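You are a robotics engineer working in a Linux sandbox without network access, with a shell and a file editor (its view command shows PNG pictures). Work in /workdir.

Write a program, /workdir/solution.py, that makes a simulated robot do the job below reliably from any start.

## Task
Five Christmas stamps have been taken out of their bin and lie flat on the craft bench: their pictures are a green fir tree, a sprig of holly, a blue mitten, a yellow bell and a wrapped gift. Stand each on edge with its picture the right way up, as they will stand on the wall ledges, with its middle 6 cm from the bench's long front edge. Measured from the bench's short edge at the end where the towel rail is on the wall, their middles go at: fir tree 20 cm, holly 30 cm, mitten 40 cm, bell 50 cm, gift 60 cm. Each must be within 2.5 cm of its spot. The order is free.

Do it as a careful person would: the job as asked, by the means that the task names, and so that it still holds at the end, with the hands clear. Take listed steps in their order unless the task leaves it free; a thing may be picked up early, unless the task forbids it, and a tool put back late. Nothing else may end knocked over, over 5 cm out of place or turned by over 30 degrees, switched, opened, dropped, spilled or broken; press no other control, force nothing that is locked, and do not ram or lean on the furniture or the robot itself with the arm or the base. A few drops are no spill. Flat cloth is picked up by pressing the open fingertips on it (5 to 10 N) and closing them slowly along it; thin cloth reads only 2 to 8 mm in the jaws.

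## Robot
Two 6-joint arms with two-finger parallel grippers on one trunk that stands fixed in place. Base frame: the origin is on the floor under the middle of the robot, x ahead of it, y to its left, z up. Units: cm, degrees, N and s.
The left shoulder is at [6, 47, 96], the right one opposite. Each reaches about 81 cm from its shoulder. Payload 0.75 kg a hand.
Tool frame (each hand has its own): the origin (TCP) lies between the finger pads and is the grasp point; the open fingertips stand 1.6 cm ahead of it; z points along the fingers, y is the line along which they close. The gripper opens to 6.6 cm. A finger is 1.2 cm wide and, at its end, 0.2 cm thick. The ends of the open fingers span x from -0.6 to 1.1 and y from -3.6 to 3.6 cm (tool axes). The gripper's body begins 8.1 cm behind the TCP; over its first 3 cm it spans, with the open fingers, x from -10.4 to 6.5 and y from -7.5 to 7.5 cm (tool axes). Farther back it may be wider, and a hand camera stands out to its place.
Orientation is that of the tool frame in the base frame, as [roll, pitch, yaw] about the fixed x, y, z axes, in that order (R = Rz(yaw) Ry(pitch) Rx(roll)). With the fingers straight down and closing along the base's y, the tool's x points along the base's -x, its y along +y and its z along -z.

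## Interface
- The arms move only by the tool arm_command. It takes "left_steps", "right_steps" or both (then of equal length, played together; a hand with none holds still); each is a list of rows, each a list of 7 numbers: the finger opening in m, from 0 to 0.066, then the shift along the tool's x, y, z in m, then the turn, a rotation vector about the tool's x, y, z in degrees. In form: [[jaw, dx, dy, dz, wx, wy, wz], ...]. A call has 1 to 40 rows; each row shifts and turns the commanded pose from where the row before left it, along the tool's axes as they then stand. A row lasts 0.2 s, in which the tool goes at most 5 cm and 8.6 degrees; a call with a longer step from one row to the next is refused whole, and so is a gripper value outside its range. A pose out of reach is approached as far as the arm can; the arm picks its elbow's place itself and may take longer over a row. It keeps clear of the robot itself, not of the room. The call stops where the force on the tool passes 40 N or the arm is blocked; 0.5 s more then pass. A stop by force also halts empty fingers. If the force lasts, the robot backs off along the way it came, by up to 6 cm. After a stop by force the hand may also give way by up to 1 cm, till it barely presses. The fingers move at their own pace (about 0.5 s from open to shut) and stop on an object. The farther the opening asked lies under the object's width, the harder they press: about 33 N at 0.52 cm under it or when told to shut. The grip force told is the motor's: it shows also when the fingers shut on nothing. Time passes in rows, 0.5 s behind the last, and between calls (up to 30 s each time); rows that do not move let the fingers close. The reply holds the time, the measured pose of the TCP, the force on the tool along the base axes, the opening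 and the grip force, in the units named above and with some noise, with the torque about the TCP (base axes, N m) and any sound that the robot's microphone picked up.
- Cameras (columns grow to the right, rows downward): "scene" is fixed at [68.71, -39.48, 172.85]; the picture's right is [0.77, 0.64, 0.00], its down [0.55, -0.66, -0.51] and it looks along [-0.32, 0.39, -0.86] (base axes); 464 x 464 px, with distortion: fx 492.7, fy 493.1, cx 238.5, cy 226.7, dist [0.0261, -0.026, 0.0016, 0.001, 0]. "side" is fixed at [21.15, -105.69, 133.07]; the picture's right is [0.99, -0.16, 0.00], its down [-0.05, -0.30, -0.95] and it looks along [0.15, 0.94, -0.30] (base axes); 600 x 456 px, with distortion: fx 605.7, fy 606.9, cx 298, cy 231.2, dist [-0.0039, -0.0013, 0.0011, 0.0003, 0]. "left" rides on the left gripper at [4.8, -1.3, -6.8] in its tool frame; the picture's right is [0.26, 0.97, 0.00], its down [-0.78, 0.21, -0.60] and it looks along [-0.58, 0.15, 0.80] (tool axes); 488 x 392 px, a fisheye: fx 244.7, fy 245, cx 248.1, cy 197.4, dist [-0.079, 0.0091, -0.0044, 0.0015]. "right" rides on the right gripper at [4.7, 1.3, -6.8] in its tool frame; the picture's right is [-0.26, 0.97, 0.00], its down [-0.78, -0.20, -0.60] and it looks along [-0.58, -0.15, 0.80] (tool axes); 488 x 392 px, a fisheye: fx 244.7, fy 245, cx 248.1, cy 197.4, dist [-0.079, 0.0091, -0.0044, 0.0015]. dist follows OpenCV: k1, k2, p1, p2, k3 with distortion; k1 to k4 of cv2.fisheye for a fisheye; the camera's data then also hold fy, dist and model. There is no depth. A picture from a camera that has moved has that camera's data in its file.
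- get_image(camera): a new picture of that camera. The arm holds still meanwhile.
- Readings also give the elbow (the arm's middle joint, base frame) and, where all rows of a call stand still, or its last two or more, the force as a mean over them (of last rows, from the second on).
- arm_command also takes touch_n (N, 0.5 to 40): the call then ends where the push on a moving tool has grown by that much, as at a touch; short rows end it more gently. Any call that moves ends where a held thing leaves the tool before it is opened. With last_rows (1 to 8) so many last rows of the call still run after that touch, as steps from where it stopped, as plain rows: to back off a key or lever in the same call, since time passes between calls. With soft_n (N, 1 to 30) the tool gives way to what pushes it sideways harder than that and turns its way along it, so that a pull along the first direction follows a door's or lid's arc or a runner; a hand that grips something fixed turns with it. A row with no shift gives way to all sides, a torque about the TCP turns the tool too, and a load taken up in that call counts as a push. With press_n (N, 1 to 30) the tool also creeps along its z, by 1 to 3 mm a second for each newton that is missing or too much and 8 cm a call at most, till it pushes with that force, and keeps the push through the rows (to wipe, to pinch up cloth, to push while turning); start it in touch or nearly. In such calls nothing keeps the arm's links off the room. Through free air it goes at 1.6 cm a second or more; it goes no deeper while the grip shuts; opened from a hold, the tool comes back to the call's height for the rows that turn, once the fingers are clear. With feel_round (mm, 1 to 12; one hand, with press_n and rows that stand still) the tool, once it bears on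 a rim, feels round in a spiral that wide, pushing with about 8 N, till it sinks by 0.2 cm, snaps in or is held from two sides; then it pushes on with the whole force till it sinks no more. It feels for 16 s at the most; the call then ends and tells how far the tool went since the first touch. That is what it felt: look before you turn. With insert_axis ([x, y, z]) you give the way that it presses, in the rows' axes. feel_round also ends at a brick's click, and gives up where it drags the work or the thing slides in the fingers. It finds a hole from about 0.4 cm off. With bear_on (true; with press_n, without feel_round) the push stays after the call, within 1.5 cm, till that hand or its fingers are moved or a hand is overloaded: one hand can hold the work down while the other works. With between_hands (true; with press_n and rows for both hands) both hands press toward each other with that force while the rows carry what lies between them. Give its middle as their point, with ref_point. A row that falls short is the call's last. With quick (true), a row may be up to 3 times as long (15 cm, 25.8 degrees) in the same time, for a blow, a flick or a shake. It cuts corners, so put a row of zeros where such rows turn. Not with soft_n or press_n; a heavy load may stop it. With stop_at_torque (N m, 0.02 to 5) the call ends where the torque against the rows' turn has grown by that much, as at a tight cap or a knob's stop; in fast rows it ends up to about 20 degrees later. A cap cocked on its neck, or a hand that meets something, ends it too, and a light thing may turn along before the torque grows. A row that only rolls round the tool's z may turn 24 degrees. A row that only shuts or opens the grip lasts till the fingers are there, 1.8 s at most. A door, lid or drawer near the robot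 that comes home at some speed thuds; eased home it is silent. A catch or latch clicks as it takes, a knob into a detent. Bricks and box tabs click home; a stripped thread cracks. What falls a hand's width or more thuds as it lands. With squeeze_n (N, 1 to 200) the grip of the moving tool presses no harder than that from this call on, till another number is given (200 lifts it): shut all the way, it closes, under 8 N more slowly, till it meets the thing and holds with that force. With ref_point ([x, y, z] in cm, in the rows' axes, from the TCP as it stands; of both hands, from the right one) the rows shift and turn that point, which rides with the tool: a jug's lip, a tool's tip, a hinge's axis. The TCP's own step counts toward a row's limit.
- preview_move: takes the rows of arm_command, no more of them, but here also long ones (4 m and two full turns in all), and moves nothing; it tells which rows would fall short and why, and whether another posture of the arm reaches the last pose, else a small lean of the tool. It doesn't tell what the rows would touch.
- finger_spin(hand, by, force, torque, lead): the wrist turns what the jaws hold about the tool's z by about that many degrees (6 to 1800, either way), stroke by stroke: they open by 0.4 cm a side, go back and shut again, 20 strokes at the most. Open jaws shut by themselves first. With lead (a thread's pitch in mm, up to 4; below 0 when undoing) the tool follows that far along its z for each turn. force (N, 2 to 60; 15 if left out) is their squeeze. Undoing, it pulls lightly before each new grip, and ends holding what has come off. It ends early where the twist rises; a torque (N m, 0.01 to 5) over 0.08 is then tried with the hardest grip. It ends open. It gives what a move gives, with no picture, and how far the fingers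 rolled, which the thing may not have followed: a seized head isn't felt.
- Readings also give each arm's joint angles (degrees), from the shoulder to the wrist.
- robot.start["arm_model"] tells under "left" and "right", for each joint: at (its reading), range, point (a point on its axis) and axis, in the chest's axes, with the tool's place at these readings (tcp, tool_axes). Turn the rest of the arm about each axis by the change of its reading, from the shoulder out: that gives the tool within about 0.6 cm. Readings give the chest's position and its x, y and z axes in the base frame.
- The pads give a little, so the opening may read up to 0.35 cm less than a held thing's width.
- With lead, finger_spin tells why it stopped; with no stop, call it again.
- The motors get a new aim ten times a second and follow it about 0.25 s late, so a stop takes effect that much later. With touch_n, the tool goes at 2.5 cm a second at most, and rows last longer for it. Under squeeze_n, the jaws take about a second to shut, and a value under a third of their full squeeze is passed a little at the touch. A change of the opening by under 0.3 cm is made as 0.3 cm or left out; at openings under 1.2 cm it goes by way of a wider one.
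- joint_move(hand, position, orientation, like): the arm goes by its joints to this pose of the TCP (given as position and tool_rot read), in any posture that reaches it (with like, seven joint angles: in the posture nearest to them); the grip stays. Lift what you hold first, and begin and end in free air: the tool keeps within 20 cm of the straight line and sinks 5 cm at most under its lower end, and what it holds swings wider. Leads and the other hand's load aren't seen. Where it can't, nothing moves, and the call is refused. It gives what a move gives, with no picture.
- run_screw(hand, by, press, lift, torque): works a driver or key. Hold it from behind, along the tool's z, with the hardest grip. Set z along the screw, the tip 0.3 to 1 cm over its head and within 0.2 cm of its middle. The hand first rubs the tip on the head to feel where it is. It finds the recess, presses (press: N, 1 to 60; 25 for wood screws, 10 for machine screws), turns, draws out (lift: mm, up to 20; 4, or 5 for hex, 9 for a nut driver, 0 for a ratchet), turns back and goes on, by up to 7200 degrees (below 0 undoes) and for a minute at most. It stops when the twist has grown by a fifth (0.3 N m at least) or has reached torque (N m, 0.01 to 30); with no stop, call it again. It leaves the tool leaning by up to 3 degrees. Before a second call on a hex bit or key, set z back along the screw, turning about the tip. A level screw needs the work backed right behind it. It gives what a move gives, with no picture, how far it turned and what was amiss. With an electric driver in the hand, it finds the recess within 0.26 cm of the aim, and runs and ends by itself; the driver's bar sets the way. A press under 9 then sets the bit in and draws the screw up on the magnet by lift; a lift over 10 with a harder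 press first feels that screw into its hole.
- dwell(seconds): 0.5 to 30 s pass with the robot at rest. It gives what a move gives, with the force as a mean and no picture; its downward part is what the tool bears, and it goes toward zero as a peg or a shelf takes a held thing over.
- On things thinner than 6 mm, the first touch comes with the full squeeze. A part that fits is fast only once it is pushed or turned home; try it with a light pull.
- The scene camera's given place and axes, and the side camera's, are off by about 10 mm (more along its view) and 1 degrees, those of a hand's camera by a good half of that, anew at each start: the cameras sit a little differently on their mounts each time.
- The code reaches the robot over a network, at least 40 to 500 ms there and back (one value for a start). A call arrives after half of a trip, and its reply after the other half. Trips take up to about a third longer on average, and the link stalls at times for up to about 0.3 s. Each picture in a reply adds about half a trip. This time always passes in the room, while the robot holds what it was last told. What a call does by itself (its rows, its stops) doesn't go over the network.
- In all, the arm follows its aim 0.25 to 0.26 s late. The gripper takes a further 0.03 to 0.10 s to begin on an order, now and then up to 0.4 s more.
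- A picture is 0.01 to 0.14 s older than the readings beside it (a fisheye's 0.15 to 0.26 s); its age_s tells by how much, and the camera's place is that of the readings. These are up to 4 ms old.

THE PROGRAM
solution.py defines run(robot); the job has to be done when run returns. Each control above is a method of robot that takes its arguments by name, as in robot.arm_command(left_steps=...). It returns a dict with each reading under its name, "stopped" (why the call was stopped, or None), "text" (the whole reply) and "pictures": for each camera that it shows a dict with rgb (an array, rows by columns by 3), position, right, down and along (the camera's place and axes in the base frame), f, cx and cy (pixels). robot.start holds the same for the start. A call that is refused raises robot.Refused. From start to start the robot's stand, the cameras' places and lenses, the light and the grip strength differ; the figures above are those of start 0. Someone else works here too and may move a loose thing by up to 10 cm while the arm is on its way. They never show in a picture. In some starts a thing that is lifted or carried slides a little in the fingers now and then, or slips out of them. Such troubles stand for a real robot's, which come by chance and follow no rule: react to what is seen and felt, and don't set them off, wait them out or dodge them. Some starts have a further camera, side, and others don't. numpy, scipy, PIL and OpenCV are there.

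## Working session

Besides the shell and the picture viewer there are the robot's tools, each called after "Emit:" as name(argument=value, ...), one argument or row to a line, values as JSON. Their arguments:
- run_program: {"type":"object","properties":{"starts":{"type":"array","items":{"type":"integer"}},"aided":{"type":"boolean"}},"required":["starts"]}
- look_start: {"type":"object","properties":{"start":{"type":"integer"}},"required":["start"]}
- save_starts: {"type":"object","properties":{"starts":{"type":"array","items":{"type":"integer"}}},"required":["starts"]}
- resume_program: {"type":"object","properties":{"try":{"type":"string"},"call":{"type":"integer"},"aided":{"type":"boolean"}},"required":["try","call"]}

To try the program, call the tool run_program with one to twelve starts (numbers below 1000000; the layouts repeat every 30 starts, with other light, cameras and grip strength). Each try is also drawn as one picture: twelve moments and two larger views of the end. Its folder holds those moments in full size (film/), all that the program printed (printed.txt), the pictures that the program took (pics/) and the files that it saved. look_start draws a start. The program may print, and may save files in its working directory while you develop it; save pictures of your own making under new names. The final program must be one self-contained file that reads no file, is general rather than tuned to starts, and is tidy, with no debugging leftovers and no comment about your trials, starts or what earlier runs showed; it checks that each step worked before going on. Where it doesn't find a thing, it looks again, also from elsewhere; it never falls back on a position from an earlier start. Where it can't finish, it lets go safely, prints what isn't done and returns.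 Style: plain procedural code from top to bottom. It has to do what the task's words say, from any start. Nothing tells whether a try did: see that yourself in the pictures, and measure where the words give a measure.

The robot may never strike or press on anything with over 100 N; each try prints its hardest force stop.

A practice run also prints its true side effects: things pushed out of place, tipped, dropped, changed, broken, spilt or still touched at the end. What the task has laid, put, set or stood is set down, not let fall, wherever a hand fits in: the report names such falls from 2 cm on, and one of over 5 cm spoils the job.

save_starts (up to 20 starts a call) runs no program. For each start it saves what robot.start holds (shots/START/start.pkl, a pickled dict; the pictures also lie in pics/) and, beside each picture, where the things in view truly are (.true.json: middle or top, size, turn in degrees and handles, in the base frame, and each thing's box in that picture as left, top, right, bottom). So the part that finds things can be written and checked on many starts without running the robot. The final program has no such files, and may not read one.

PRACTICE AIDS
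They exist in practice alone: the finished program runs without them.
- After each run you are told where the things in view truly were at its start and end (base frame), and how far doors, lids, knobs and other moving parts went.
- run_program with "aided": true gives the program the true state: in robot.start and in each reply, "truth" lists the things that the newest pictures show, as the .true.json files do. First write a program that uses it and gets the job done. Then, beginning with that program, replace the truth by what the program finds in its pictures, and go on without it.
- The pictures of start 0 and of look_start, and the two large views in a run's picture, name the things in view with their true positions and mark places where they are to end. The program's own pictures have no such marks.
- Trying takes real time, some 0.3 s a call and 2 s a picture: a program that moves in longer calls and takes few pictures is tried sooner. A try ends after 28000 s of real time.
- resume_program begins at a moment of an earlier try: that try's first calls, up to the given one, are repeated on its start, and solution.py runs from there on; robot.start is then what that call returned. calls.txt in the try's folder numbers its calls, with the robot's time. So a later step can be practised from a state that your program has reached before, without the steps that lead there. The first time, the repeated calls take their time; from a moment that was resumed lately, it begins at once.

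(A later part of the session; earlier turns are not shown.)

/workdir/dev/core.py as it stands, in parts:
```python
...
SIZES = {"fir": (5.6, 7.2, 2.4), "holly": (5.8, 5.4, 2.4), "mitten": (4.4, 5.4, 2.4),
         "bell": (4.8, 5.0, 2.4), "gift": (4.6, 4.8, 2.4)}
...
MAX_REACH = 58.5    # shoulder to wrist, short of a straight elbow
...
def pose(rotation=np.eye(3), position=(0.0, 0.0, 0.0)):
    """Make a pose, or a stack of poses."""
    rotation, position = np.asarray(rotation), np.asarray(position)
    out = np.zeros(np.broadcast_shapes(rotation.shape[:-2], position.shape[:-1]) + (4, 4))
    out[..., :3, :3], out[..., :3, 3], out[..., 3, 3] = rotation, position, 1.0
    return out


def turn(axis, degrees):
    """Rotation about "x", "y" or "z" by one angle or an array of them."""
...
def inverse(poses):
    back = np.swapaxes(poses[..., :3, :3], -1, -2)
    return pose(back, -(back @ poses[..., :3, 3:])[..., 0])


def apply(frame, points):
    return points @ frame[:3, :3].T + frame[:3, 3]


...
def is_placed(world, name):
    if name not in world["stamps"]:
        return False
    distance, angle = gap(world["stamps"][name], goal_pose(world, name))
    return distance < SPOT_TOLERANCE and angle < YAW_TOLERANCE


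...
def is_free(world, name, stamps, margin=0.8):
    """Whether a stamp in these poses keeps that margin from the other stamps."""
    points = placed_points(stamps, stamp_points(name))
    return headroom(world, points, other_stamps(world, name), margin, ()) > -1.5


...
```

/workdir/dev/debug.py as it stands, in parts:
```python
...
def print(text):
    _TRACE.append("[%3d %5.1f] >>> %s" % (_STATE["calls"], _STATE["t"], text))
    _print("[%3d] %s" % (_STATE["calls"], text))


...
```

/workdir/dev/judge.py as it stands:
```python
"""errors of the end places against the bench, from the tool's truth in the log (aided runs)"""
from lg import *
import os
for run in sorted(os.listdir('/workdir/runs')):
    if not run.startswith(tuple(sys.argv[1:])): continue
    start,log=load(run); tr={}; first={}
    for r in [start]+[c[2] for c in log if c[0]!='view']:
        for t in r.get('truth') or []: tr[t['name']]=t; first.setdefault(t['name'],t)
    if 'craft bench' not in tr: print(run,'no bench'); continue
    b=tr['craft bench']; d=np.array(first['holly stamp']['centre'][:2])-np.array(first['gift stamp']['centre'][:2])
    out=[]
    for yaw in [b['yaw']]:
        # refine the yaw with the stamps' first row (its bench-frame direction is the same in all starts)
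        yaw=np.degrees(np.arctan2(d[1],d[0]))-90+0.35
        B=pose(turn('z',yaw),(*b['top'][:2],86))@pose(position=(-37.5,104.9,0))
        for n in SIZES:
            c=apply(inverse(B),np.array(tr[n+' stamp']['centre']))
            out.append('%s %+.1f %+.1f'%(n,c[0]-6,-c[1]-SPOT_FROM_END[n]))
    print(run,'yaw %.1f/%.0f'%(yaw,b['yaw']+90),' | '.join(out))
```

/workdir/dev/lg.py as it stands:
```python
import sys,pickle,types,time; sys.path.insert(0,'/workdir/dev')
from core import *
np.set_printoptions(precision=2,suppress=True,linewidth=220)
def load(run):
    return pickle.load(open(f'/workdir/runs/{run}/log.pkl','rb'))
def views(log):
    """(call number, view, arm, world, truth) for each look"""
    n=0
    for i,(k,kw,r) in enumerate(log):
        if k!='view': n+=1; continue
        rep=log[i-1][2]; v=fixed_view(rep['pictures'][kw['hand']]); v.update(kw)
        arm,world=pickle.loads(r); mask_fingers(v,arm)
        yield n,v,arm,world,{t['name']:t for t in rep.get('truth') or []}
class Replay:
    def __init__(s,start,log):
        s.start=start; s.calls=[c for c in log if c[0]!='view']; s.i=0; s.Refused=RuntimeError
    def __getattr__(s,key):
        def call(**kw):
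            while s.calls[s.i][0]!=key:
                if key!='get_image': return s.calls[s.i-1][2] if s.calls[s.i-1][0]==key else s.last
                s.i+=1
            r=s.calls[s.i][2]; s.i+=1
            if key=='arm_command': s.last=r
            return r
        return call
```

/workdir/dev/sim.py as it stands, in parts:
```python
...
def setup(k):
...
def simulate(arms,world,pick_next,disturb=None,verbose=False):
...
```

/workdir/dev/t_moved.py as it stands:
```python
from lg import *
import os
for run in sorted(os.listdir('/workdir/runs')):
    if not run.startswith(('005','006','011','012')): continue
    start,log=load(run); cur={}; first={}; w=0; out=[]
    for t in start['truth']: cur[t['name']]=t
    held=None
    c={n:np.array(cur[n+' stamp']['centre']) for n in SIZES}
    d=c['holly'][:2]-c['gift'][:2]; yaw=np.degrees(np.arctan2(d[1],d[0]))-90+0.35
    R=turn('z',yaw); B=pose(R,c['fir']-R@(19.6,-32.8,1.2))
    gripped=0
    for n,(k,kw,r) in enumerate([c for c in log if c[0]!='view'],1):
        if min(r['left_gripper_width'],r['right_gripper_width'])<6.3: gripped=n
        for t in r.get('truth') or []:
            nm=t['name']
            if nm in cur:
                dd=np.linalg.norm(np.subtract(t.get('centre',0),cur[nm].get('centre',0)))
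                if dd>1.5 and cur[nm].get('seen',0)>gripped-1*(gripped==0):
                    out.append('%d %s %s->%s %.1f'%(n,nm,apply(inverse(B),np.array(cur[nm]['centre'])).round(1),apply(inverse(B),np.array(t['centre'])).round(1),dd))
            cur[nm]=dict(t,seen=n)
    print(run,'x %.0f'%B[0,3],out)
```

```bash
cd /workdir/dev; sed -i "s/min(r\['left_gripper_width'\],r\['right_gripper_width'\])/min(r.get('left_gripper_width',7),r.get('right_gripper_width',7))/" t_moved.py; python t_moved.py
```

```text
005_start2 x 27 ['28 fir stamp [ 19.6 -32.8   1.2]->[ 11.6 -28.7   1.2] 9.0', '28 small card [ 33.  -36.2   0.1]->[ 46.5 -38.2   0.1] 13.6', '29 small card [ 46.5 -38.2   0.1]->[ 33.  -36.2   0.1] 13.6', '29 small card [ 33.  -36.2   0.1]->[ 46.5 -38.2   0.1] 13.6', '30 small card [ 46.5 -38.2   0.1]->[ 33.  -36.2   0.1] 13.6', '30 small card [ 33.  -36.2   0.1]->[ 46.5 -38.2   0.1] 13.6', '31 small card [ 46.5 -38.2   0.1]->[ 33.  -36.2   0.1] 13.6', '31 small card [ 33.  -36.2   0.1]->[ 46.5 -38.2   0.1] 13.6', '32 small card [ 46.5 -38.2   0.1]->[ 33.  -36.2   0.1] 13.6', '32 small card [ 33.  -36.2   0.1]->[ 46.5 -38.2   0.1] 13.6', '33 small card [ 46.5 -38.2   0.1]->[ 33.  -36.2   0.1] 13.6', '33 small card [ 33.  -36.2   0.1]->[ 46.5 -38.2   0.1] 13.6', '34 small card [ 46.5 -38.2   0.1]->[ 33.  -36.2   0.1] 13.6', '34 small card [ 33.  -36.2   0.1]->[ 46.5 -38.2   0.1] 13.6', '35 small card [ 46.5 -38.2   0.1]->[ 33.  -36.2   0.1] 13.6', '35 small card [ 33.  -36.2   0.1]->[ 46.5 -38.2   0.1] 13.6', '36 small card [ 46.5 -38.2   0.1]->[ 33.  -36.2   0.1] 13.6', '36 small card [ 33.  -36.2   0.1]->[ 46.5 -38.2   0.1] 13.6', '37 small card [ 46.5 -38.2   0.1]->[ 33.  -36.2   0.1] 13.6', '37 small card [ 33.  -36.2   0.1]->[ 46.5 -38.2   0.1] 13.6', '38 small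 card [ 46.5 -38.2   0.1]->[ 33.  -36.2   0.1] 13.6', '38 small card [ 33.  -36.2   0.1]->[ 46.5 -38.2   0.1] 13.6', '41 small card [ 33.  -36.2   0.1]->[ 46.5 -38.2   0.1] 13.6', '64 small card [ 33.  -36.2   0.1]->[ 46.5 -38.2   0.1] 13.6', '65 small card [ 46.5 -38.2   0.1]->[ 33.  -36.2   0.1] 13.6', '65 small card [ 33.  -36.2   0.1]->[ 46.5 -38.2   0.1] 13.6', '66 small card [ 46.5 -38.2   0.1]->[ 33.  -36.2   0.1] 13.6', '66 small card [ 33.  -36.2   0.1]->[ 46.5 -38.2   0.1] 13.6', '67 small card [ 46.5 -38.2   0.1]->[ 33.  -36.2   0.1] 13.6', '67 small card [ 33.  -36.2   0.1]->[ 46.5 -38.2   0.1] 13.6', '68 small card [ 46.5 -38.2   0.1]->[ 33.  -36.2   0.1] 13.6', '68 small card [ 33.  -36.2   0.1]->[ 46.5 -38.2   0.1] 13.6', '71 small card [ 33.  -36.2   0.1]->[ 46.5 -38.2   0.1] 13.6', '73 small card [ 33.  -36.2   0.1]->[ 46.5 -38.2   0.1] 13.6', '75 small card [ 33.  -36.2   0.1]->[ 46.5 -38.2   0.1] 13.6', '76 small card [ 46.5 -38.2   0.1]->[ 33.  -36.2   0.1] 13.6', '76 small card [ 33.  -36.2   0.1]->[ 46.5 -38.2   0.1] 13.6', '77 small card [ 46.5 -38.2   0.1]->[ 33.  -36.2   0.1] 13.6', '77 small card [ 33.  -36.2   0.1]->[ 46.5 -38.2   0.1] 13.6', '78 small card [ 46.5 -38.2   0.1]->[ 33.  -36.2   0.1] 13.6', '78 small card [ 33.  -36.2   0.1]->[ 46.5 -38.2   0.1] 13.6', '79 small card [ 46.5 -38.2   0.1]->[ 33.  -36.2   0.1] 13.6', '79 small card [ 33.  -36.2   0.1]->[ 46.5 -38.2   0.1] 13.6', '80 small card [ 46.5 -38.2   0.1]->[ 33.  -36.2   0.1] 13.6', '80 small card [ 33.  -36.2   0.1]->[ 46.5 -38.2   0.1] 13.6', '81 small card [ 46.5 -38.2   0.1]->[ 33.  -36.2   0.1] 13.6', '81 small card [ 33.  -36.2   0.1]->[ 46.5 -38.2   0.1] 13.6', '82 small card [ 46.5 -38.2   0.1]->[ 33.  -36.2   0.1] 13.6', '82 small card [ 33.  -36.2   0.1]->[ 46.5 -38.2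   0.1] 13.6', '85 small card [ 33.  -36.2   0.1]->[ 46.5 -38.2   0.1] 13.6', '88 small card [ 33.  -36.2   0.1]->[ 46.5 -38.2   0.1] 13.6', '90 small card [ 33.  -36.2   0.1]->[ 46.5 -38.2   0.1] 13.6', '92 small card [ 33.  -36.2   0.1]->[ 46.5 -38.2   0.1] 13.6', '93 small card [ 46.5 -38.2   0.1]->[ 33.  -36.2   0.1] 13.6', '97 small card [ 33.  -36.2   0.1]->[ 46.5 -38.2   0.1] 13.6', '98 small card [ 46.5 -38.2   0.1]->[ 33.  -36.2   0.1] 13.6', '98 small card [ 33.  -36.2   0.1]->[ 46.5 -38.2   0.1] 13.6', '99 small card [ 46.5 -38.2   0.1]->[ 33.  -36.2   0.1] 13.6', '99 small card [ 33.  -36.2   0.1]->[ 46.5 -38.2   0.1] 13.6', '100 small card [ 46.5 -38.2   0.1]->[ 33.  -36.2   0.1] 13.6', '100 small card [ 33.  -36.2   0.1]->[ 46.5 -38.2   0.1] 13.6', '101 small card [ 46.5 -38.2   0.1]->[ 33.  -36.2   0.1] 13.6', '101 small card [ 33.  -36.2   0.1]->[ 46.5 -38.2   0.1] 13.6', '102 small card [ 46.5 -38.2   0.1]->[ 33.  -36.2   0.1] 13.6', '102 small card [ 33.  -36.2   0.1]->[ 46.5 -38.2   0.1] 13.6', '103 small card [ 46.5 -38.2   0.1]->[ 33.  -36.2   0.1] 13.6', '103 small card [ 33.  -36.2   0.1]->[ 46.5 -38.2   0.1] 13.6', '106 small card [ 33.  -36.2   0.1]->[ 46.5 -38.2   0.1] 13.6', '127 small card [ 33.  -36.2   0.1]->[ 46.5 -38.2   0.1] 13.6', '129 small card [ 33.  -36.2   0.1]->[ 46.5 -38.2   0.1] 13.6', '130 small card [ 46.5 -38.2   0.1]->[ 33.  -36.2   0.1] 13.6', '155 small card [ 33.  -36.2   0.1]->[ 46.5 -38.2   0.1] 13.6', '156 small card [ 46.5 -38.2   0.1]->[ 33.  -36.2   0.1] 13.6', '156 small card [ 33.  -36.2   0.1]->[ 46.5 -38.2   0.1] 13.6', '157 small card [ 46.5 -38.2   0.1]->[ 33.  -36.2   0.1] 13.6', '157 small card [ 33.  -36.2   0.1]->[ 46.5 -38.2   0.1] 13.6', '158 small card [ 46.5 -38.2   0.1]->[ 33.  -36.2   0.1] 13.6', '158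 small card [ 33.  -36.2   0.1]->[ 46.5 -38.2   0.1] 13.6', '159 small card [ 46.5 -38.2   0.1]->[ 33.  -36.2   0.1] 13.6', '159 small card [ 33.  -36.2   0.1]->[ 46.5 -38.2   0.1] 13.6', '160 small card [ 46.5 -38.2   0.1]->[ 33.  -36.2   0.1] 13.6', '160 small card [ 33.  -36.2   0.1]->[ 46.5 -38.2   0.1] 13.6', '163 small card [ 33.  -36.2   0.1]->[ 46.5 -38.2   0.1] 13.6', '165 small card [ 33.  -36.2   0.1]->[ 46.5 -38.2   0.1] 13.6', '167 small card [ 33.  -36.2   0.1]->[ 46.5 -38.2   0.1] 13.6', '168 small card [ 46.5 -38.2   0.1]->[ 33.  -36.2   0.1] 13.6']
006_start0 x 40 ['28 small card [ 33.  -36.3   0.1]->[ 46.5 -38.3   0.1] 13.7', '29 small card [ 46.5 -38.3   0.1]->[ 33.  -36.3   0.1] 13.7', '29 small card [ 33.  -36.3   0.1]->[ 46.5 -38.3   0.1] 13.7', '30 small card [ 46.5 -38.3   0.1]->[ 33.  -36.3   0.1] 13.7', '30 small card [ 33.  -36.3   0.1]->[ 46.5 -38.3   0.1] 13.7', '31 small card [ 46.5 -38.3   0.1]->[ 33.  -36.3   0.1] 13.7', '31 small card [ 33.  -36.3   0.1]->[ 46.5 -38.3   0.1] 13.7', '32 small card [ 46.5 -38.3   0.1]->[ 33.  -36.3   0.1] 13.7', '32 small card [ 33.  -36.3   0.1]->[ 46.5 -38.3   0.1] 13.7', '35 small card [ 33.  -36.3   0.1]->[ 46.5 -38.3   0.1] 13.7', '55 small card [ 33.  -36.3   0.1]->[ 46.5 -38.3   0.1] 13.7', '57 small card [ 33.  -36.3   0.1]->[ 46.5 -38.3   0.1] 13.7', '59 small card [ 33.  -36.3   0.1]->[ 46.5 -38.3   0.1] 13.7', '60 small card [ 46.5 -38.3   0.1]->[ 33.  -36.3   0.1] 13.7', '64 small card [ 33.  -36.3   0.1]->[ 46.5 -38.3   0.1] 13.7', '65 small card [ 46.5 -38.3   0.1]->[ 33.  -36.3   0.1] 13.7', '65 small card [ 33.  -36.3   0.1]->[ 46.5 -38.3   0.1] 13.7', '66 small card [ 46.5 -38.3   0.1]->[ 33.  -36.3   0.1] 13.7', '66 small card [ 33.  -36.3   0.1]->[ 46.5 -38.3   0.1] 13.7', '67 small card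 [ 46.5 -38.3   0.1]->[ 33.  -36.3   0.1] 13.7', '67 small card [ 33.  -36.3   0.1]->[ 46.5 -38.3   0.1] 13.7', '68 small card [ 46.5 -38.3   0.1]->[ 33.  -36.3   0.1] 13.7', '68 small card [ 33.  -36.3   0.1]->[ 46.5 -38.3   0.1] 13.7', '69 small card [ 46.5 -38.3   0.1]->[ 33.  -36.3   0.1] 13.7', '69 small card [ 33.  -36.3   0.1]->[ 46.5 -38.3   0.1] 13.7', '70 small card [ 46.5 -38.3   0.1]->[ 33.  -36.3   0.1] 13.7', '70 small card [ 33.  -36.3   0.1]->[ 46.5 -38.3   0.1] 13.7', '71 small card [ 46.5 -38.3   0.1]->[ 33.  -36.3   0.1] 13.7', '71 small card [ 33.  -36.3   0.1]->[ 46.5 -38.3   0.1] 13.7', '72 small card [ 46.5 -38.3   0.1]->[ 33.  -36.3   0.1] 13.7', '72 small card [ 33.  -36.3   0.1]->[ 46.5 -38.3   0.1] 13.7', '75 small card [ 33.  -36.3   0.1]->[ 46.5 -38.3   0.1] 13.7', '77 small card [ 33.  -36.3   0.1]->[ 46.5 -38.3   0.1] 13.7', '79 small card [ 33.  -36.3   0.1]->[ 46.5 -38.3   0.1] 13.7', '81 small card [ 33.  -36.3   0.1]->[ 46.5 -38.3   0.1] 13.7', '83 small card [ 33.  -36.3   0.1]->[ 46.5 -38.3   0.1] 13.7', '84 small card [ 46.5 -38.3   0.1]->[ 33.  -36.3   0.1] 13.7', '86 small card [ 33.  -36.3   0.1]->[ 46.5 -38.3   0.1] 13.7', '87 small card [ 46.5 -38.3   0.1]->[ 33.  -36.3   0.1] 13.7', '87 small card [ 33.  -36.3   0.1]->[ 46.5 -38.3   0.1] 13.7', '88 small card [ 46.5 -38.3   0.1]->[ 33.  -36.3   0.1] 13.7', '88 small card [ 33.  -36.3   0.1]->[ 46.5 -38.3   0.1] 13.7', '89 small card [ 46.5 -38.3   0.1]->[ 33.  -36.3   0.1] 13.7', '89 small card [ 33.  -36.3   0.1]->[ 46.5 -38.3   0.1] 13.7', '90 small card [ 46.5 -38.3   0.1]->[ 33.  -36.3   0.1] 13.7', '90 small card [ 33.  -36.3   0.1]->[ 46.5 -38.3   0.1] 13.7', '93 small card [ 33.  -36.3   0.1]->[ 46.5 -38.3   0.1] 13.7', '98 small card [ 33.  -36.3   0.1]->[ 46.5 -38.3   0.1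] 13.7', '100 small card [ 33.  -36.3   0.1]->[ 46.5 -38.3   0.1] 13.7', '102 small card [ 33.  -36.3   0.1]->[ 46.5 -38.3   0.1] 13.7', '103 small card [ 46.5 -38.3   0.1]->[ 33.  -36.3   0.1] 13.7', '105 small card [ 33.  -36.3   0.1]->[ 46.5 -38.3   0.1] 13.7', '106 small card [ 46.5 -38.3   0.1]->[ 33.  -36.3   0.1] 13.7', '106 small card [ 33.  -36.3   0.1]->[ 46.5 -38.3   0.1] 13.7', '107 small card [ 46.5 -38.3   0.1]->[ 33.  -36.3   0.1] 13.7', '107 small card [ 33.  -36.3   0.1]->[ 46.5 -38.3   0.1] 13.7', '108 small card [ 46.5 -38.3   0.1]->[ 33.  -36.3   0.1] 13.7', '108 small card [ 33.  -36.3   0.1]->[ 46.5 -38.3   0.1] 13.7', '109 small card [ 46.5 -38.3   0.1]->[ 33.  -36.3   0.1] 13.7', '109 small card [ 33.  -36.3   0.1]->[ 46.5 -38.3   0.1] 13.7', '112 small card [ 33.  -36.3   0.1]->[ 46.5 -38.3   0.1] 13.7', '134 small card [ 33.  -36.3   0.1]->[ 46.5 -38.3   0.1] 13.7', '136 small card [ 33.  -36.3   0.1]->[ 46.5 -38.3   0.1] 13.7', '137 small card [ 46.5 -38.3   0.1]->[ 33.  -36.3   0.1] 13.7', '141 small card [ 33.  -36.3   0.1]->[ 46.5 -38.3   0.1] 13.7', '142 small card [ 46.5 -38.3   0.1]->[ 33.  -36.3   0.1] 13.7', '142 small card [ 33.  -36.3   0.1]->[ 46.5 -38.3   0.1] 13.7', '143 small card [ 46.5 -38.3   0.1]->[ 33.  -36.3   0.1] 13.7', '143 small card [ 33.  -36.3   0.1]->[ 46.5 -38.3   0.1] 13.7', '144 small card [ 46.5 -38.3   0.1]->[ 33.  -36.3   0.1] 13.7', '144 small card [ 33.  -36.3   0.1]->[ 46.5 -38.3   0.1] 13.7', '145 small card [ 46.5 -38.3   0.1]->[ 33.  -36.3   0.1] 13.7', '145 small card [ 33.  -36.3   0.1]->[ 46.5 -38.3   0.1] 13.7', '148 small card [ 33.  -36.3   0.1]->[ 46.5 -38.3   0.1] 13.7', '167 small card [ 33.  -36.3   0.1]->[ 46.5 -38.3   0.1] 13.7', '169 small card [ 33.  -36.3   0.1]->[ 46.5 -38.3   0.1] 13.7',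 '171 small card [ 33.  -36.3   0.1]->[ 46.5 -38.3   0.1] 13.7', '173 small card [ 33.  -36.3   0.1]->[ 46.5 -38.3   0.1] 13.7', '175 small card [ 33.  -36.3   0.1]->[ 46.5 -38.3   0.1] 13.7', '176 small card [ 46.5 -38.3   0.1]->[ 33.  -36.3   0.1] 13.7']
006_start1 x 21 ['1 small card [ 46.6 -38.2   0.1]->[ 33.  -36.3   0.1] 13.7', '1 small card [ 33.  -36.3   0.1]->[ 46.6 -38.2   0.1] 13.7', '6 small card [ 46.6 -38.2   0.1]->[ 33.  -36.3   0.1] 13.7', '28 small card [ 33.  -36.3   0.1]->[ 46.6 -38.2   0.1] 13.7', '29 small card [ 46.6 -38.2   0.1]->[ 33.  -36.3   0.1] 13.7', '29 small card [ 33.  -36.3   0.1]->[ 46.6 -38.2   0.1] 13.7', '30 small card [ 46.6 -38.2   0.1]->[ 33.  -36.3   0.1] 13.7', '30 small card [ 33.  -36.3   0.1]->[ 46.6 -38.2   0.1] 13.7', '31 small card [ 46.6 -38.2   0.1]->[ 33.  -36.3   0.1] 13.7', '31 small card [ 33.  -36.3   0.1]->[ 46.6 -38.2   0.1] 13.7', '32 small card [ 46.6 -38.2   0.1]->[ 33.  -36.3   0.1] 13.7', '32 small card [ 33.  -36.3   0.1]->[ 46.6 -38.2   0.1] 13.7', '35 small card [ 33.  -36.3   0.1]->[ 46.6 -38.2   0.1] 13.7', '48 small card [ 33.  -36.3   0.1]->[ 46.6 -38.2   0.1] 13.7', '51 small card [ 33.  -36.3   0.1]->[ 46.6 -38.2   0.1] 13.7', '65 small card [ 33.  -36.3   0.1]->[ 46.6 -38.2   0.1] 13.7', '66 small card [ 46.6 -38.2   0.1]->[ 33.  -36.3   0.1] 13.7', '66 small card [ 33.  -36.3   0.1]->[ 46.6 -38.2   0.1] 13.7', '67 small card [ 46.6 -38.2   0.1]->[ 33.  -36.3   0.1] 13.7', '67 small card [ 33.  -36.3   0.1]->[ 46.6 -38.2   0.1] 13.7', '68 small card [ 46.6 -38.2   0.1]->[ 33.  -36.3   0.1] 13.7', '68 small card [ 33.  -36.3   0.1]->[ 46.6 -38.2   0.1] 13.7', '69 small card [ 46.6 -38.2   0.1]->[ 33.  -36.3   0.1] 13.7', '69 small card [ 33.  -36.3   0.1]->[ 46.6 -38.2   0.1] 13.7', '70 small card [ 46.6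 -38.2   0.1]->[ 33.  -36.3   0.1] 13.7', '70 small card [ 33.  -36.3   0.1]->[ 46.6 -38.2   0.1] 13.7', '71 small card [ 46.6 -38.2   0.1]->[ 33.  -36.3   0.1] 13.7', '71 small card [ 33.  -36.3   0.1]->[ 46.6 -38.2   0.1] 13.7', '74 small card [ 33.  -36.3   0.1]->[ 46.6 -38.2   0.1] 13.7', '76 small card [ 33.  -36.3   0.1]->[ 46.6 -38.2   0.1] 13.7', '78 small card [ 33.  -36.3   0.1]->[ 46.6 -38.2   0.1] 13.7', '80 small card [ 33.  -36.3   0.1]->[ 46.6 -38.2   0.1] 13.7', '81 small card [ 46.6 -38.2   0.1]->[ 33.  -36.3   0.1] 13.7', '81 small card [ 33.  -36.3   0.1]->[ 46.6 -38.2   0.1] 13.7', '82 small card [ 46.6 -38.2   0.1]->[ 33.  -36.3   0.1] 13.7', '82 small card [ 33.  -36.3   0.1]->[ 46.6 -38.2   0.1] 13.7', '83 small card [ 46.6 -38.2   0.1]->[ 33.  -36.3   0.1] 13.7', '83 small card [ 33.  -36.3   0.1]->[ 46.6 -38.2   0.1] 13.7', '84 small card [ 46.6 -38.2   0.1]->[ 33.  -36.3   0.1] 13.7', '84 small card [ 33.  -36.3   0.1]->[ 46.6 -38.2   0.1] 13.7', '85 small card [ 46.6 -38.2   0.1]->[ 33.  -36.3   0.1] 13.7', '85 small card [ 33.  -36.3   0.1]->[ 46.6 -38.2   0.1] 13.7', '86 small card [ 46.6 -38.2   0.1]->[ 33.  -36.3   0.1] 13.7', '86 small card [ 33.  -36.3   0.1]->[ 46.6 -38.2   0.1] 13.7', '87 small card [ 46.6 -38.2   0.1]->[ 33.  -36.3   0.1] 13.7', '87 small card [ 33.  -36.3   0.1]->[ 46.6 -38.2   0.1] 13.7', '90 small card [ 33.  -36.3   0.1]->[ 46.6 -38.2   0.1] 13.7', '93 small card [ 33.  -36.3   0.1]->[ 46.6 -38.2   0.1] 13.7', '95 small card [ 33.  -36.3   0.1]->[ 46.6 -38.2   0.1] 13.7', '97 small card [ 33.  -36.3   0.1]->[ 46.6 -38.2   0.1] 13.7', '98 small card [ 46.6 -38.2   0.1]->[ 33.  -36.3   0.1] 13.7', '102 small card [ 33.  -36.3   0.1]->[ 46.6 -38.2   0.1] 13.7', '103 small card [ 46.6 -38.2   0.1]->[ 33.  -36.3   0.1]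 13.7', '103 small card [ 33.  -36.3   0.1]->[ 46.6 -38.2   0.1] 13.7', '104 small card [ 46.6 -38.2   0.1]->[ 33.  -36.3   0.1] 13.7', '104 small card [ 33.  -36.3   0.1]->[ 46.6 -38.2   0.1] 13.7', '105 small card [ 46.6 -38.2   0.1]->[ 33.  -36.3   0.1] 13.7', '105 small card [ 33.  -36.3   0.1]->[ 46.6 -38.2   0.1] 13.7', '106 small card [ 46.6 -38.2   0.1]->[ 33.  -36.3   0.1] 13.7', '106 small card [ 33.  -36.3   0.1]->[ 46.6 -38.2   0.1] 13.7', '109 small card [ 33.  -36.3   0.1]->[ 46.6 -38.2   0.1] 13.7', '119 small card [ 33.  -36.3   0.1]->[ 46.6 -38.2   0.1] 13.7', '120 small card [ 46.6 -38.2   0.1]->[ 33.  -36.3   0.1] 13.7', '120 small card [ 33.  -36.3   0.1]->[ 46.6 -38.2   0.1] 13.7', '121 small card [ 46.6 -38.2   0.1]->[ 33.  -36.3   0.1] 13.7', '121 small card [ 33.  -36.3   0.1]->[ 46.6 -38.2   0.1] 13.7', '122 small card [ 46.6 -38.2   0.1]->[ 33.  -36.3   0.1] 13.7', '122 small card [ 33.  -36.3   0.1]->[ 46.6 -38.2   0.1] 13.7', '123 small card [ 46.6 -38.2   0.1]->[ 33.  -36.3   0.1] 13.7', '123 small card [ 33.  -36.3   0.1]->[ 46.6 -38.2   0.1] 13.7', '124 small card [ 46.6 -38.2   0.1]->[ 33.  -36.3   0.1] 13.7', '124 small card [ 33.  -36.3   0.1]->[ 46.6 -38.2   0.1] 13.7', '125 small card [ 46.6 -38.2   0.1]->[ 33.  -36.3   0.1] 13.7', '125 small card [ 33.  -36.3   0.1]->[ 46.6 -38.2   0.1] 13.7', '128 small card [ 33.  -36.3   0.1]->[ 46.6 -38.2   0.1] 13.7', '130 small card [ 33.  -36.3   0.1]->[ 46.6 -38.2   0.1] 13.7', '132 small card [ 33.  -36.3   0.1]->[ 46.6 -38.2   0.1] 13.7', '134 small card [ 33.  -36.3   0.1]->[ 46.6 -38.2   0.1] 13.7', '135 small card [ 46.6 -38.2   0.1]->[ 33.  -36.3   0.1] 13.7']
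< truncated lines 4-23 >
...[ 46.5 -38.3   0.1] 13.6', '157 small card [ 46.5 -38.3   0.1]->[ 33.  -36.3   0.1] 13.6']
012_start22 x 25 ['1 small card [ 46.4 -38.2   0.1]->[ 33.  -36.3   0.1] 13.6', '6 small card [ 33.  -36.3   0.1]->[ 46.4 -38.2   0.1] 13.6', '7 small card [ 46.4 -38.2   0.1]->[ 33.  -36.3   0.1] 13.6', '7 small card [ 33.  -36.3   0.1]->[ 46.4 -38.2   0.1] 13.6', '8 small card [ 46.4 -38.2   0.1]->[ 33.  -36.3   0.1] 13.6', '8 small card [ 33.  -36.3   0.1]->[ 46.4 -38.2   0.1] 13.6', '9 small card [ 46.4 -38.2   0.1]->[ 33.  -36.3   0.1] 13.6', '9 small card [ 33.  -36.3   0.1]->[ 46.4 -38.2   0.1] 13.6', '10 small card [ 46.4 -38.2   0.1]->[ 33.  -36.3   0.1] 13.6', '29 small card [ 33.  -36.3   0.1]->[ 46.4 -38.2   0.1] 13.6', '30 small card [ 46.4 -38.2   0.1]->[ 33.  -36.3   0.1] 13.6', '30 small card [ 33.  -36.3   0.1]->[ 46.4 -38.2   0.1] 13.6', '31 small card [ 46.4 -38.2   0.1]->[ 33.  -36.3   0.1] 13.6', '31 small card [ 33.  -36.3   0.1]->[ 46.4 -38.2   0.1] 13.6', '32 small card [ 46.4 -38.2   0.1]->[ 33.  -36.3   0.1] 13.6', '32 small card [ 33.  -36.3   0.1]->[ 46.4 -38.2   0.1] 13.6', '33 small card [ 46.4 -38.2   0.1]->[ 33.  -36.3   0.1] 13.6', '33 small card [ 33.  -36.3   0.1]->[ 46.4 -38.2   0.1] 13.6', '36 small card [ 33.  -36.3   0.1]->[ 46.4 -38.2   0.1] 13.6', '38 small card [ 33.  -36.3   0.1]->[ 46.4 -38.2   0.1] 13.6', '40 small card [ 33.  -36.3   0.1]->[ 46.4 -38.2   0.1] 13.6', '41 small card [ 46.4 -38.2   0.1]->[ 33.  -36.3   0.1] 13.6', '41 small card [ 33.  -36.3   0.1]->[ 46.4 -38.2   0.1] 13.6', '42 small card [ 46.4 -38.2   0.1]->[ 33.  -36.3   0.1] 13.6', '42 small card [ 33.  -36.3   0.1]->[ 46.4 -38.2   0.1] 13.6', '44 small card [ 46.4 -38.2   0.1]->[ 33.  -36.3   0.1] 13.6', '45 small card [ 33.  -36.3   0.1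]->[ 46.4 -38.2   0.1] 13.6', '46 small card [ 46.4 -38.2   0.1]->[ 33.  -36.3   0.1] 13.6', '46 small card [ 33.  -36.3   0.1]->[ 46.4 -38.2   0.1] 13.6', '47 small card [ 46.4 -38.2   0.1]->[ 33.  -36.3   0.1] 13.6', '47 small card [ 33.  -36.3   0.1]->[ 46.4 -38.2   0.1] 13.6', '48 small card [ 46.4 -38.2   0.1]->[ 33.  -36.3   0.1] 13.6', '48 small card [ 33.  -36.3   0.1]->[ 46.4 -38.2   0.1] 13.6', '49 small card [ 46.4 -38.2   0.1]->[ 33.  -36.3   0.1] 13.6', '49 small card [ 33.  -36.3   0.1]->[ 46.4 -38.2   0.1] 13.6', '50 small card [ 46.4 -38.2   0.1]->[ 33.  -36.3   0.1] 13.6', '50 small card [ 33.  -36.3   0.1]->[ 46.4 -38.2   0.1] 13.6', '53 small card [ 33.  -36.3   0.1]->[ 46.4 -38.2   0.1] 13.6', '61 holly stamp [ 19.6 -21.8   1.2]->[ 11.1 -26.7   1.2] 9.9', '61 small card [ 33.  -36.3   0.1]->[ 46.4 -38.2   0.1] 13.6', '62 small card [ 46.4 -38.2   0.1]->[ 33.  -36.3   0.1] 13.6', '62 small card [ 33.  -36.3   0.1]->[ 46.4 -38.2   0.1] 13.6', '63 small card [ 46.4 -38.2   0.1]->[ 33.  -36.3   0.1] 13.6', '63 small card [ 33.  -36.3   0.1]->[ 46.4 -38.2   0.1] 13.6', '64 small card [ 46.4 -38.2   0.1]->[ 33.  -36.3   0.1] 13.6', '64 small card [ 33.  -36.3   0.1]->[ 46.4 -38.2   0.1] 13.6', '65 small card [ 46.4 -38.2   0.1]->[ 33.  -36.3   0.1] 13.6', '65 small card [ 33.  -36.3   0.1]->[ 46.4 -38.2   0.1] 13.6', '66 small card [ 46.4 -38.2   0.1]->[ 33.  -36.3   0.1] 13.6', '66 small card [ 33.  -36.3   0.1]->[ 46.4 -38.2   0.1] 13.6', '67 small card [ 46.4 -38.2   0.1]->[ 33.  -36.3   0.1] 13.6', '67 small card [ 33.  -36.3   0.1]->[ 46.4 -38.2   0.1] 13.6', '68 small card [ 46.4 -38.2   0.1]->[ 33.  -36.3   0.1] 13.6', '68 small card [ 33.  -36.3   0.1]->[ 46.4 -38.2   0.1] 13.6', '69 small card [ 46.4 -38.2   0.1]->[ 33.  -36.3   0.1] 13.6', '69 small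 card [ 33.  -36.3   0.1]->[ 46.4 -38.2   0.1] 13.6', '70 small card [ 46.4 -38.2   0.1]->[ 33.  -36.3   0.1] 13.6', '70 small card [ 33.  -36.3   0.1]->[ 46.4 -38.2   0.1] 13.6', '71 small card [ 46.4 -38.2   0.1]->[ 33.  -36.3   0.1] 13.6', '71 small card [ 33.  -36.3   0.1]->[ 46.4 -38.2   0.1] 13.6', '72 small card [ 46.4 -38.2   0.1]->[ 33.  -36.3   0.1] 13.6', '72 small card [ 33.  -36.3   0.1]->[ 46.4 -38.2   0.1] 13.6', '75 small card [ 33.  -36.3   0.1]->[ 46.4 -38.2   0.1] 13.6', '85 small card [ 33.  -36.3   0.1]->[ 46.4 -38.2   0.1] 13.6', '86 small card [ 46.4 -38.2   0.1]->[ 33.  -36.3   0.1] 13.6', '86 small card [ 33.  -36.3   0.1]->[ 46.4 -38.2   0.1] 13.6', '87 small card [ 46.4 -38.2   0.1]->[ 33.  -36.3   0.1] 13.6', '87 small card [ 33.  -36.3   0.1]->[ 46.4 -38.2   0.1] 13.6', '88 small card [ 46.4 -38.2   0.1]->[ 33.  -36.3   0.1] 13.6', '88 small card [ 33.  -36.3   0.1]->[ 46.4 -38.2   0.1] 13.6', '89 small card [ 46.4 -38.2   0.1]->[ 33.  -36.3   0.1] 13.6', '89 small card [ 33.  -36.3   0.1]->[ 46.4 -38.2   0.1] 13.6', '92 small card [ 33.  -36.3   0.1]->[ 46.4 -38.2   0.1] 13.6', '94 small card [ 33.  -36.3   0.1]->[ 46.4 -38.2   0.1] 13.6', '96 small card [ 33.  -36.3   0.1]->[ 46.4 -38.2   0.1] 13.6', '97 small card [ 46.4 -38.2   0.1]->[ 33.  -36.3   0.1] 13.6', '99 small card [ 33.  -36.3   0.1]->[ 46.4 -38.2   0.1] 13.6', '100 small card [ 46.4 -38.2   0.1]->[ 33.  -36.3   0.1] 13.6', '100 small card [ 33.  -36.3   0.1]->[ 46.4 -38.2   0.1] 13.6', '101 small card [ 46.4 -38.2   0.1]->[ 33.  -36.3   0.1] 13.6', '101 small card [ 33.  -36.3   0.1]->[ 46.4 -38.2   0.1] 13.6', '102 small card [ 46.4 -38.2   0.1]->[ 33.  -36.3   0.1] 13.6', '102 small card [ 33.  -36.3   0.1]->[ 46.4 -38.2   0.1] 13.6', '103 small card [ 46.4 -38.2   0.1]->[ 33.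  -36.3   0.1] 13.6', '103 small card [ 33.  -36.3   0.1]->[ 46.4 -38.2   0.1] 13.6', '104 small card [ 46.4 -38.2   0.1]->[ 33.  -36.3   0.1] 13.6', '104 small card [ 33.  -36.3   0.1]->[ 46.4 -38.2   0.1] 13.6', '107 small card [ 33.  -36.3   0.1]->[ 46.4 -38.2   0.1] 13.6', '110 small card [ 33.  -36.3   0.1]->[ 46.4 -38.2   0.1] 13.6', '112 small card [ 33.  -36.3   0.1]->[ 46.4 -38.2   0.1] 13.6', '113 small card [ 46.4 -38.2   0.1]->[ 33.  -36.3   0.1] 13.6']
012_start23 x 21 ['1 small card [ 46.5 -38.4   0.1]->[ 33.  -36.3   0.1] 13.6', '28 small card [ 33.  -36.3   0.1]->[ 46.5 -38.4   0.1] 13.6', '29 small card [ 46.5 -38.4   0.1]->[ 33.  -36.3   0.1] 13.6', '29 small card [ 33.  -36.3   0.1]->[ 46.5 -38.4   0.1] 13.6', '30 small card [ 46.5 -38.4   0.1]->[ 33.  -36.3   0.1] 13.6', '30 small card [ 33.  -36.3   0.1]->[ 46.5 -38.4   0.1] 13.6', '31 small card [ 46.5 -38.4   0.1]->[ 33.  -36.3   0.1] 13.6', '31 small card [ 33.  -36.3   0.1]->[ 46.5 -38.4   0.1] 13.6', '32 small card [ 46.5 -38.4   0.1]->[ 33.  -36.3   0.1] 13.6', '32 small card [ 33.  -36.3   0.1]->[ 46.5 -38.4   0.1] 13.6', '33 small card [ 46.5 -38.4   0.1]->[ 33.  -36.3   0.1] 13.6', '33 small card [ 33.  -36.3   0.1]->[ 46.5 -38.4   0.1] 13.6', '34 small card [ 46.5 -38.4   0.1]->[ 33.  -36.3   0.1] 13.6', '34 small card [ 33.  -36.3   0.1]->[ 46.5 -38.4   0.1] 13.6', '37 small card [ 33.  -36.3   0.1]->[ 46.5 -38.4   0.1] 13.6', '39 small card [ 33.  -36.3   0.1]->[ 46.5 -38.4   0.1] 13.6', '41 small card [ 33.  -36.3   0.1]->[ 46.5 -38.4   0.1] 13.6', '42 small card [ 46.5 -38.4   0.1]->[ 33.  -36.3   0.1] 13.6', '42 small card [ 33.  -36.3   0.1]->[ 46.5 -38.4   0.1] 13.6', '43 small card [ 46.5 -38.4   0.1]->[ 33.  -36.3   0.1] 13.6', '44 small card [ 33.  -36.3   0.1]->[ 46.5 -38.4   0.1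] 13.6', '45 small card [ 46.5 -38.4   0.1]->[ 33.  -36.3   0.1] 13.6', '45 small card [ 33.  -36.3   0.1]->[ 46.5 -38.4   0.1] 13.6', '46 small card [ 46.5 -38.4   0.1]->[ 33.  -36.3   0.1] 13.6', '46 small card [ 33.  -36.3   0.1]->[ 46.5 -38.4   0.1] 13.6', '47 small card [ 46.5 -38.4   0.1]->[ 33.  -36.3   0.1] 13.6', '47 small card [ 33.  -36.3   0.1]->[ 46.5 -38.4   0.1] 13.6', '48 small card [ 46.5 -38.4   0.1]->[ 33.  -36.3   0.1] 13.6', '48 small card [ 33.  -36.3   0.1]->[ 46.5 -38.4   0.1] 13.6', '51 small card [ 33.  -36.3   0.1]->[ 46.5 -38.4   0.1] 13.6', '62 small card [ 33.  -36.3   0.1]->[ 46.5 -38.4   0.1] 13.6', '63 small card [ 46.5 -38.4   0.1]->[ 33.  -36.3   0.1] 13.6', '63 small card [ 33.  -36.3   0.1]->[ 46.5 -38.4   0.1] 13.6', '64 small card [ 46.5 -38.4   0.1]->[ 33.  -36.3   0.1] 13.6', '64 small card [ 33.  -36.3   0.1]->[ 46.5 -38.4   0.1] 13.6', '65 small card [ 46.5 -38.4   0.1]->[ 33.  -36.3   0.1] 13.6', '65 small card [ 33.  -36.3   0.1]->[ 46.5 -38.4   0.1] 13.6', '66 small card [ 46.5 -38.4   0.1]->[ 33.  -36.3   0.1] 13.6', '66 small card [ 33.  -36.3   0.1]->[ 46.5 -38.4   0.1] 13.6', '69 small card [ 33.  -36.3   0.1]->[ 46.5 -38.4   0.1] 13.6', '71 small card [ 33.  -36.3   0.1]->[ 46.5 -38.4   0.1] 13.6', '73 small card [ 33.  -36.3   0.1]->[ 46.5 -38.4   0.1] 13.6', '74 small card [ 46.5 -38.4   0.1]->[ 33.  -36.3   0.1] 13.6', '74 small card [ 33.  -36.3   0.1]->[ 46.5 -38.4   0.1] 13.6', '75 small card [ 46.5 -38.4   0.1]->[ 33.  -36.3   0.1] 13.6', '75 small card [ 33.  -36.3   0.1]->[ 46.5 -38.4   0.1] 13.6', '76 small card [ 46.5 -38.4   0.1]->[ 33.  -36.3   0.1] 13.6', '76 small card [ 33.  -36.3   0.1]->[ 46.5 -38.4   0.1] 13.6', '77 small card [ 46.5 -38.4   0.1]->[ 33.  -36.3   0.1] 13.6', '77 small card [ 33.  -36.3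   0.1]->[ 46.5 -38.4   0.1] 13.6', '78 small card [ 46.5 -38.4   0.1]->[ 33.  -36.3   0.1] 13.6', '78 small card [ 33.  -36.3   0.1]->[ 46.5 -38.4   0.1] 13.6', '79 small card [ 46.5 -38.4   0.1]->[ 33.  -36.3   0.1] 13.6', '79 small card [ 33.  -36.3   0.1]->[ 46.5 -38.4   0.1] 13.6', '80 small card [ 46.5 -38.4   0.1]->[ 33.  -36.3   0.1] 13.6', '80 small card [ 33.  -36.3   0.1]->[ 46.5 -38.4   0.1] 13.6', '81 small card [ 46.5 -38.4   0.1]->[ 33.  -36.3   0.1] 13.6', '81 small card [ 33.  -36.3   0.1]->[ 46.5 -38.4   0.1] 13.6', '82 small card [ 46.5 -38.4   0.1]->[ 33.  -36.3   0.1] 13.6', '82 small card [ 33.  -36.3   0.1]->[ 46.5 -38.4   0.1] 13.6', '85 small card [ 33.  -36.3   0.1]->[ 46.5 -38.4   0.1] 13.6', '87 small card [ 33.  -36.3   0.1]->[ 46.5 -38.4   0.1] 13.6', '89 small card [ 33.  -36.3   0.1]->[ 46.5 -38.4   0.1] 13.6', '90 small card [ 46.5 -38.4   0.1]->[ 33.  -36.3   0.1] 13.6', '94 small card [ 33.  -36.3   0.1]->[ 46.5 -38.4   0.1] 13.6', '95 small card [ 46.5 -38.4   0.1]->[ 33.  -36.3   0.1] 13.6', '95 small card [ 33.  -36.3   0.1]->[ 46.5 -38.4   0.1] 13.6', '96 small card [ 46.5 -38.4   0.1]->[ 33.  -36.3   0.1] 13.6', '96 small card [ 33.  -36.3   0.1]->[ 46.5 -38.4   0.1] 13.6', '97 small card [ 46.5 -38.4   0.1]->[ 33.  -36.3   0.1] 13.6', '97 small card [ 33.  -36.3   0.1]->[ 46.5 -38.4   0.1] 13.6', '98 small card [ 46.5 -38.4   0.1]->[ 33.  -36.3   0.1] 13.6', '98 small card [ 33.  -36.3   0.1]->[ 46.5 -38.4   0.1] 13.6', '101 small card [ 33.  -36.3   0.1]->[ 46.5 -38.4   0.1] 13.6', '103 small card [ 33.  -36.3   0.1]->[ 46.5 -38.4   0.1] 13.6', '105 small card [ 33.  -36.3   0.1]->[ 46.5 -38.4   0.1] 13.6', '106 small card [ 46.5 -38.4   0.1]->[ 33.  -36.3   0.1] 13.6', '110 small card [ 33.  -36.3   0.1]->[ 46.5 -38.4   0.1] 13.6',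 '111 small card [ 46.5 -38.4   0.1]->[ 33.  -36.3   0.1] 13.6', '111 small card [ 33.  -36.3   0.1]->[ 46.5 -38.4   0.1] 13.6', '112 small card [ 46.5 -38.4   0.1]->[ 33.  -36.3   0.1] 13.6', '112 small card [ 33.  -36.3   0.1]->[ 46.5 -38.4   0.1] 13.6', '113 small card [ 46.5 -38.4   0.1]->[ 33.  -36.3   0.1] 13.6', '113 small card [ 33.  -36.3   0.1]->[ 46.5 -38.4   0.1] 13.6', '114 small card [ 46.5 -38.4   0.1]->[ 33.  -36.3   0.1] 13.6', '114 small card [ 33.  -36.3   0.1]->[ 46.5 -38.4   0.1] 13.6', '115 small card [ 46.5 -38.4   0.1]->[ 33.  -36.3   0.1] 13.6', '115 small card [ 33.  -36.3   0.1]->[ 46.5 -38.4   0.1] 13.6', '116 small card [ 46.5 -38.4   0.1]->[ 33.  -36.3   0.1] 13.6', '116 small card [ 33.  -36.3   0.1]->[ 46.5 -38.4   0.1] 13.6', '119 small card [ 33.  -36.3   0.1]->[ 46.5 -38.4   0.1] 13.6', '121 small card [ 33.  -36.3   0.1]->[ 46.5 -38.4   0.1] 13.6', '122 small card [ 46.5 -38.4   0.1]->[ 33.  -36.3   0.1] 13.6', '122 small card [ 33.  -36.3   0.1]->[ 46.5 -38.4   0.1] 13.6', '123 small card [ 46.5 -38.4   0.1]->[ 33.  -36.3   0.1] 13.6', '123 small card [ 33.  -36.3   0.1]->[ 46.5 -38.4   0.1] 13.6', '124 small card [ 46.5 -38.4   0.1]->[ 33.  -36.3   0.1] 13.6', '124 small card [ 33.  -36.3   0.1]->[ 46.5 -38.4   0.1] 13.6', '125 small card [ 46.5 -38.4   0.1]->[ 33.  -36.3   0.1] 13.6', '125 small card [ 33.  -36.3   0.1]->[ 46.5 -38.4   0.1] 13.6', '126 small card [ 46.5 -38.4   0.1]->[ 33.  -36.3   0.1] 13.6', '126 small card [ 33.  -36.3   0.1]->[ 46.5 -38.4   0.1] 13.6', '127 small card [ 46.5 -38.4   0.1]->[ 33.  -36.3   0.1] 13.6', '127 small card [ 33.  -36.3   0.1]->[ 46.5 -38.4   0.1] 13.6', '128 small card [ 46.5 -38.4   0.1]->[ 33.  -36.3   0.1] 13.6', '128 small card [ 33.  -36.3   0.1]->[ 46.5 -38.4   0.1] 13.6', '129 small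 card [ 46.5 -38.4   0.1]->[ 33.  -36.3   0.1] 13.6', '129 small card [ 33.  -36.3   0.1]->[ 46.5 -38.4   0.1] 13.6', '130 small card [ 46.5 -38.4   0.1]->[ 33.  -36.3   0.1] 13.6', '130 small card [ 33.  -36.3   0.1]->[ 46.5 -38.4   0.1] 13.6', '131 small card [ 46.5 -38.4   0.1]->[ 33.  -36.3   0.1] 13.6', '131 small card [ 33.  -36.3   0.1]->[ 46.5 -38.4   0.1] 13.6', '134 small card [ 33.  -36.3   0.1]->[ 46.5 -38.4   0.1] 13.6', '136 small card [ 33.  -36.3   0.1]->[ 46.5 -38.4   0.1] 13.6', '137 small card [ 46.5 -38.4   0.1]->[ 33.  -36.3   0.1] 13.6', '137 small card [ 33.  -36.3   0.1]->[ 46.5 -38.4   0.1] 13.6', '138 small card [ 46.5 -38.4   0.1]->[ 33.  -36.3   0.1] 13.6', '138 small card [ 33.  -36.3   0.1]->[ 46.5 -38.4   0.1] 13.6', '139 small card [ 46.5 -38.4   0.1]->[ 33.  -36.3   0.1] 13.6', '139 small card [ 33.  -36.3   0.1]->[ 46.5 -38.4   0.1] 13.6', '140 small card [ 46.5 -38.4   0.1]->[ 33.  -36.3   0.1] 13.6', '140 small card [ 33.  -36.3   0.1]->[ 46.5 -38.4   0.1] 13.6', '141 small card [ 46.5 -38.4   0.1]->[ 33.  -36.3   0.1] 13.6', '141 small card [ 33.  -36.3   0.1]->[ 46.5 -38.4   0.1] 13.6', '142 small card [ 46.5 -38.4   0.1]->[ 33.  -36.3   0.1] 13.6', '142 small card [ 33.  -36.3   0.1]->[ 46.5 -38.4   0.1] 13.6', '143 small card [ 46.5 -38.4   0.1]->[ 33.  -36.3   0.1] 13.6', '143 small card [ 33.  -36.3   0.1]->[ 46.5 -38.4   0.1] 13.6', '144 small card [ 46.5 -38.4   0.1]->[ 33.  -36.3   0.1] 13.6', '144 small card [ 33.  -36.3   0.1]->[ 46.5 -38.4   0.1] 13.6', '147 small card [ 33.  -36.3   0.1]->[ 46.5 -38.4   0.1] 13.6', '149 small card [ 33.  -36.3   0.1]->[ 46.5 -38.4   0.1] 13.6', '151 small card [ 33.  -36.3   0.1]->[ 46.5 -38.4   0.1] 13.6', '153 small card [ 33.  -36.3   0.1]->[ 46.5 -38.4   0.1] 13.6', '154 small card [ 46.5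 -38.4   0.1]->[ 33.  -36.3   0.1] 13.6']
```

```bash
cd /workdir/dev
sed -i "s/            if nm in cur:/            if nm in cur and nm.split()[0] in SIZES:/; s/print(run,'x %.0f'%B\[0,3\],out)/if out: print(run,'x %.0f'%B[0,3],out[:3])/" t_moved.py; python t_moved.py | cut -c1-200
```

```text
005_start2 x 27 ['28 fir stamp [ 19.6 -32.8   1.2]->[ 11.6 -28.7   1.2] 9.0']
006_start3 x 29 ['73 fir stamp [  7.4 -17.7   1.2]->[  9.3 -10.1   1.2] 7.9']
011_start13 x 27 ['69 fir stamp [ 19.6 -32.8   1.2]->[ 13.4 -28.6   1.2] 7.5']
011_start16 x 28 ['42 bell stamp [  7.3 -52.8   1.2]->[ 10.7 -45.4   1.2] 8.2']
012_start17 x 29 ['30 fir stamp [ 19.6 -32.8   1.2]->[ 11.1 -31.5   1.2] 8.6']
012_start21 x 21 ['32 bell stamp [ 19.5 -43.8   1.2]->[ 24.2 -41.9   1.2] 5.1']
012_start22 x 25 ['61 holly stamp [ 19.6 -21.8   1.2]->[ 11.1 -26.7   1.2] 9.9']
```

```bash
cd /workdir/dev; cat > t_dist.py <<'E'
from sim import *
part=int(sys.argv[1]); rng=np.random.default_rng(part); N=int(sys.argv[2]); bad=0
for trial in range(N):
    k=int(rng.integers(30)); arms,world=setup(k); when=int(rng.integers(0,7)); info=[]
    def disturb(world,name,it):
        if it!=when: return False
        for _ in range(100):
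            a=rng.uniform(0,360); d=rng.uniform(5,10)
            st=pose(position=d*turn('z',a)[:,0])@world['stamps'][name]
            loc=apply(inverse(world['bench']),st[:3,3])
            if 4<loc[0]<26 and is_free(world,name,st,1.0) and all(is_free(dict(world,stamps={name:st}),o,world['stamps'][o],1.0) for o in SIZES if o!=name):
                world['stamps'][name]=st; info.append((name,loc[:2].round(1))); return True
    t=time.time() if 0 else 0
    ok,hs,seq=simulate(arms,world,core.next_move,disturb)
    if not ok or len(hs)>12:
        bad+=not ok; print(k,'x%.0f'%world['bench'][0,3],ok,info,' '.join(seq),[n for n in SIZES if not is_placed(world,n)],flush=True)
print('bad',bad,'of',N)
E
time (python t_dist.py 0 120 > o1.txt & python t_dist.py 1 120 > o2.txt; wait); cat o1.txt o2.txt | cut -c1-200 | head -50
```

```text
bad 0 of 120
0 x40 False [('bell', array([ 25.7, -42.8]))] mR3 mR2 hL1 hL3 ~ fL3 fL3 gR1 gR3 ['bell']
bad 1 of 120
real	2m11.403s
user	3m48.282s
sys	0m23.300s
```

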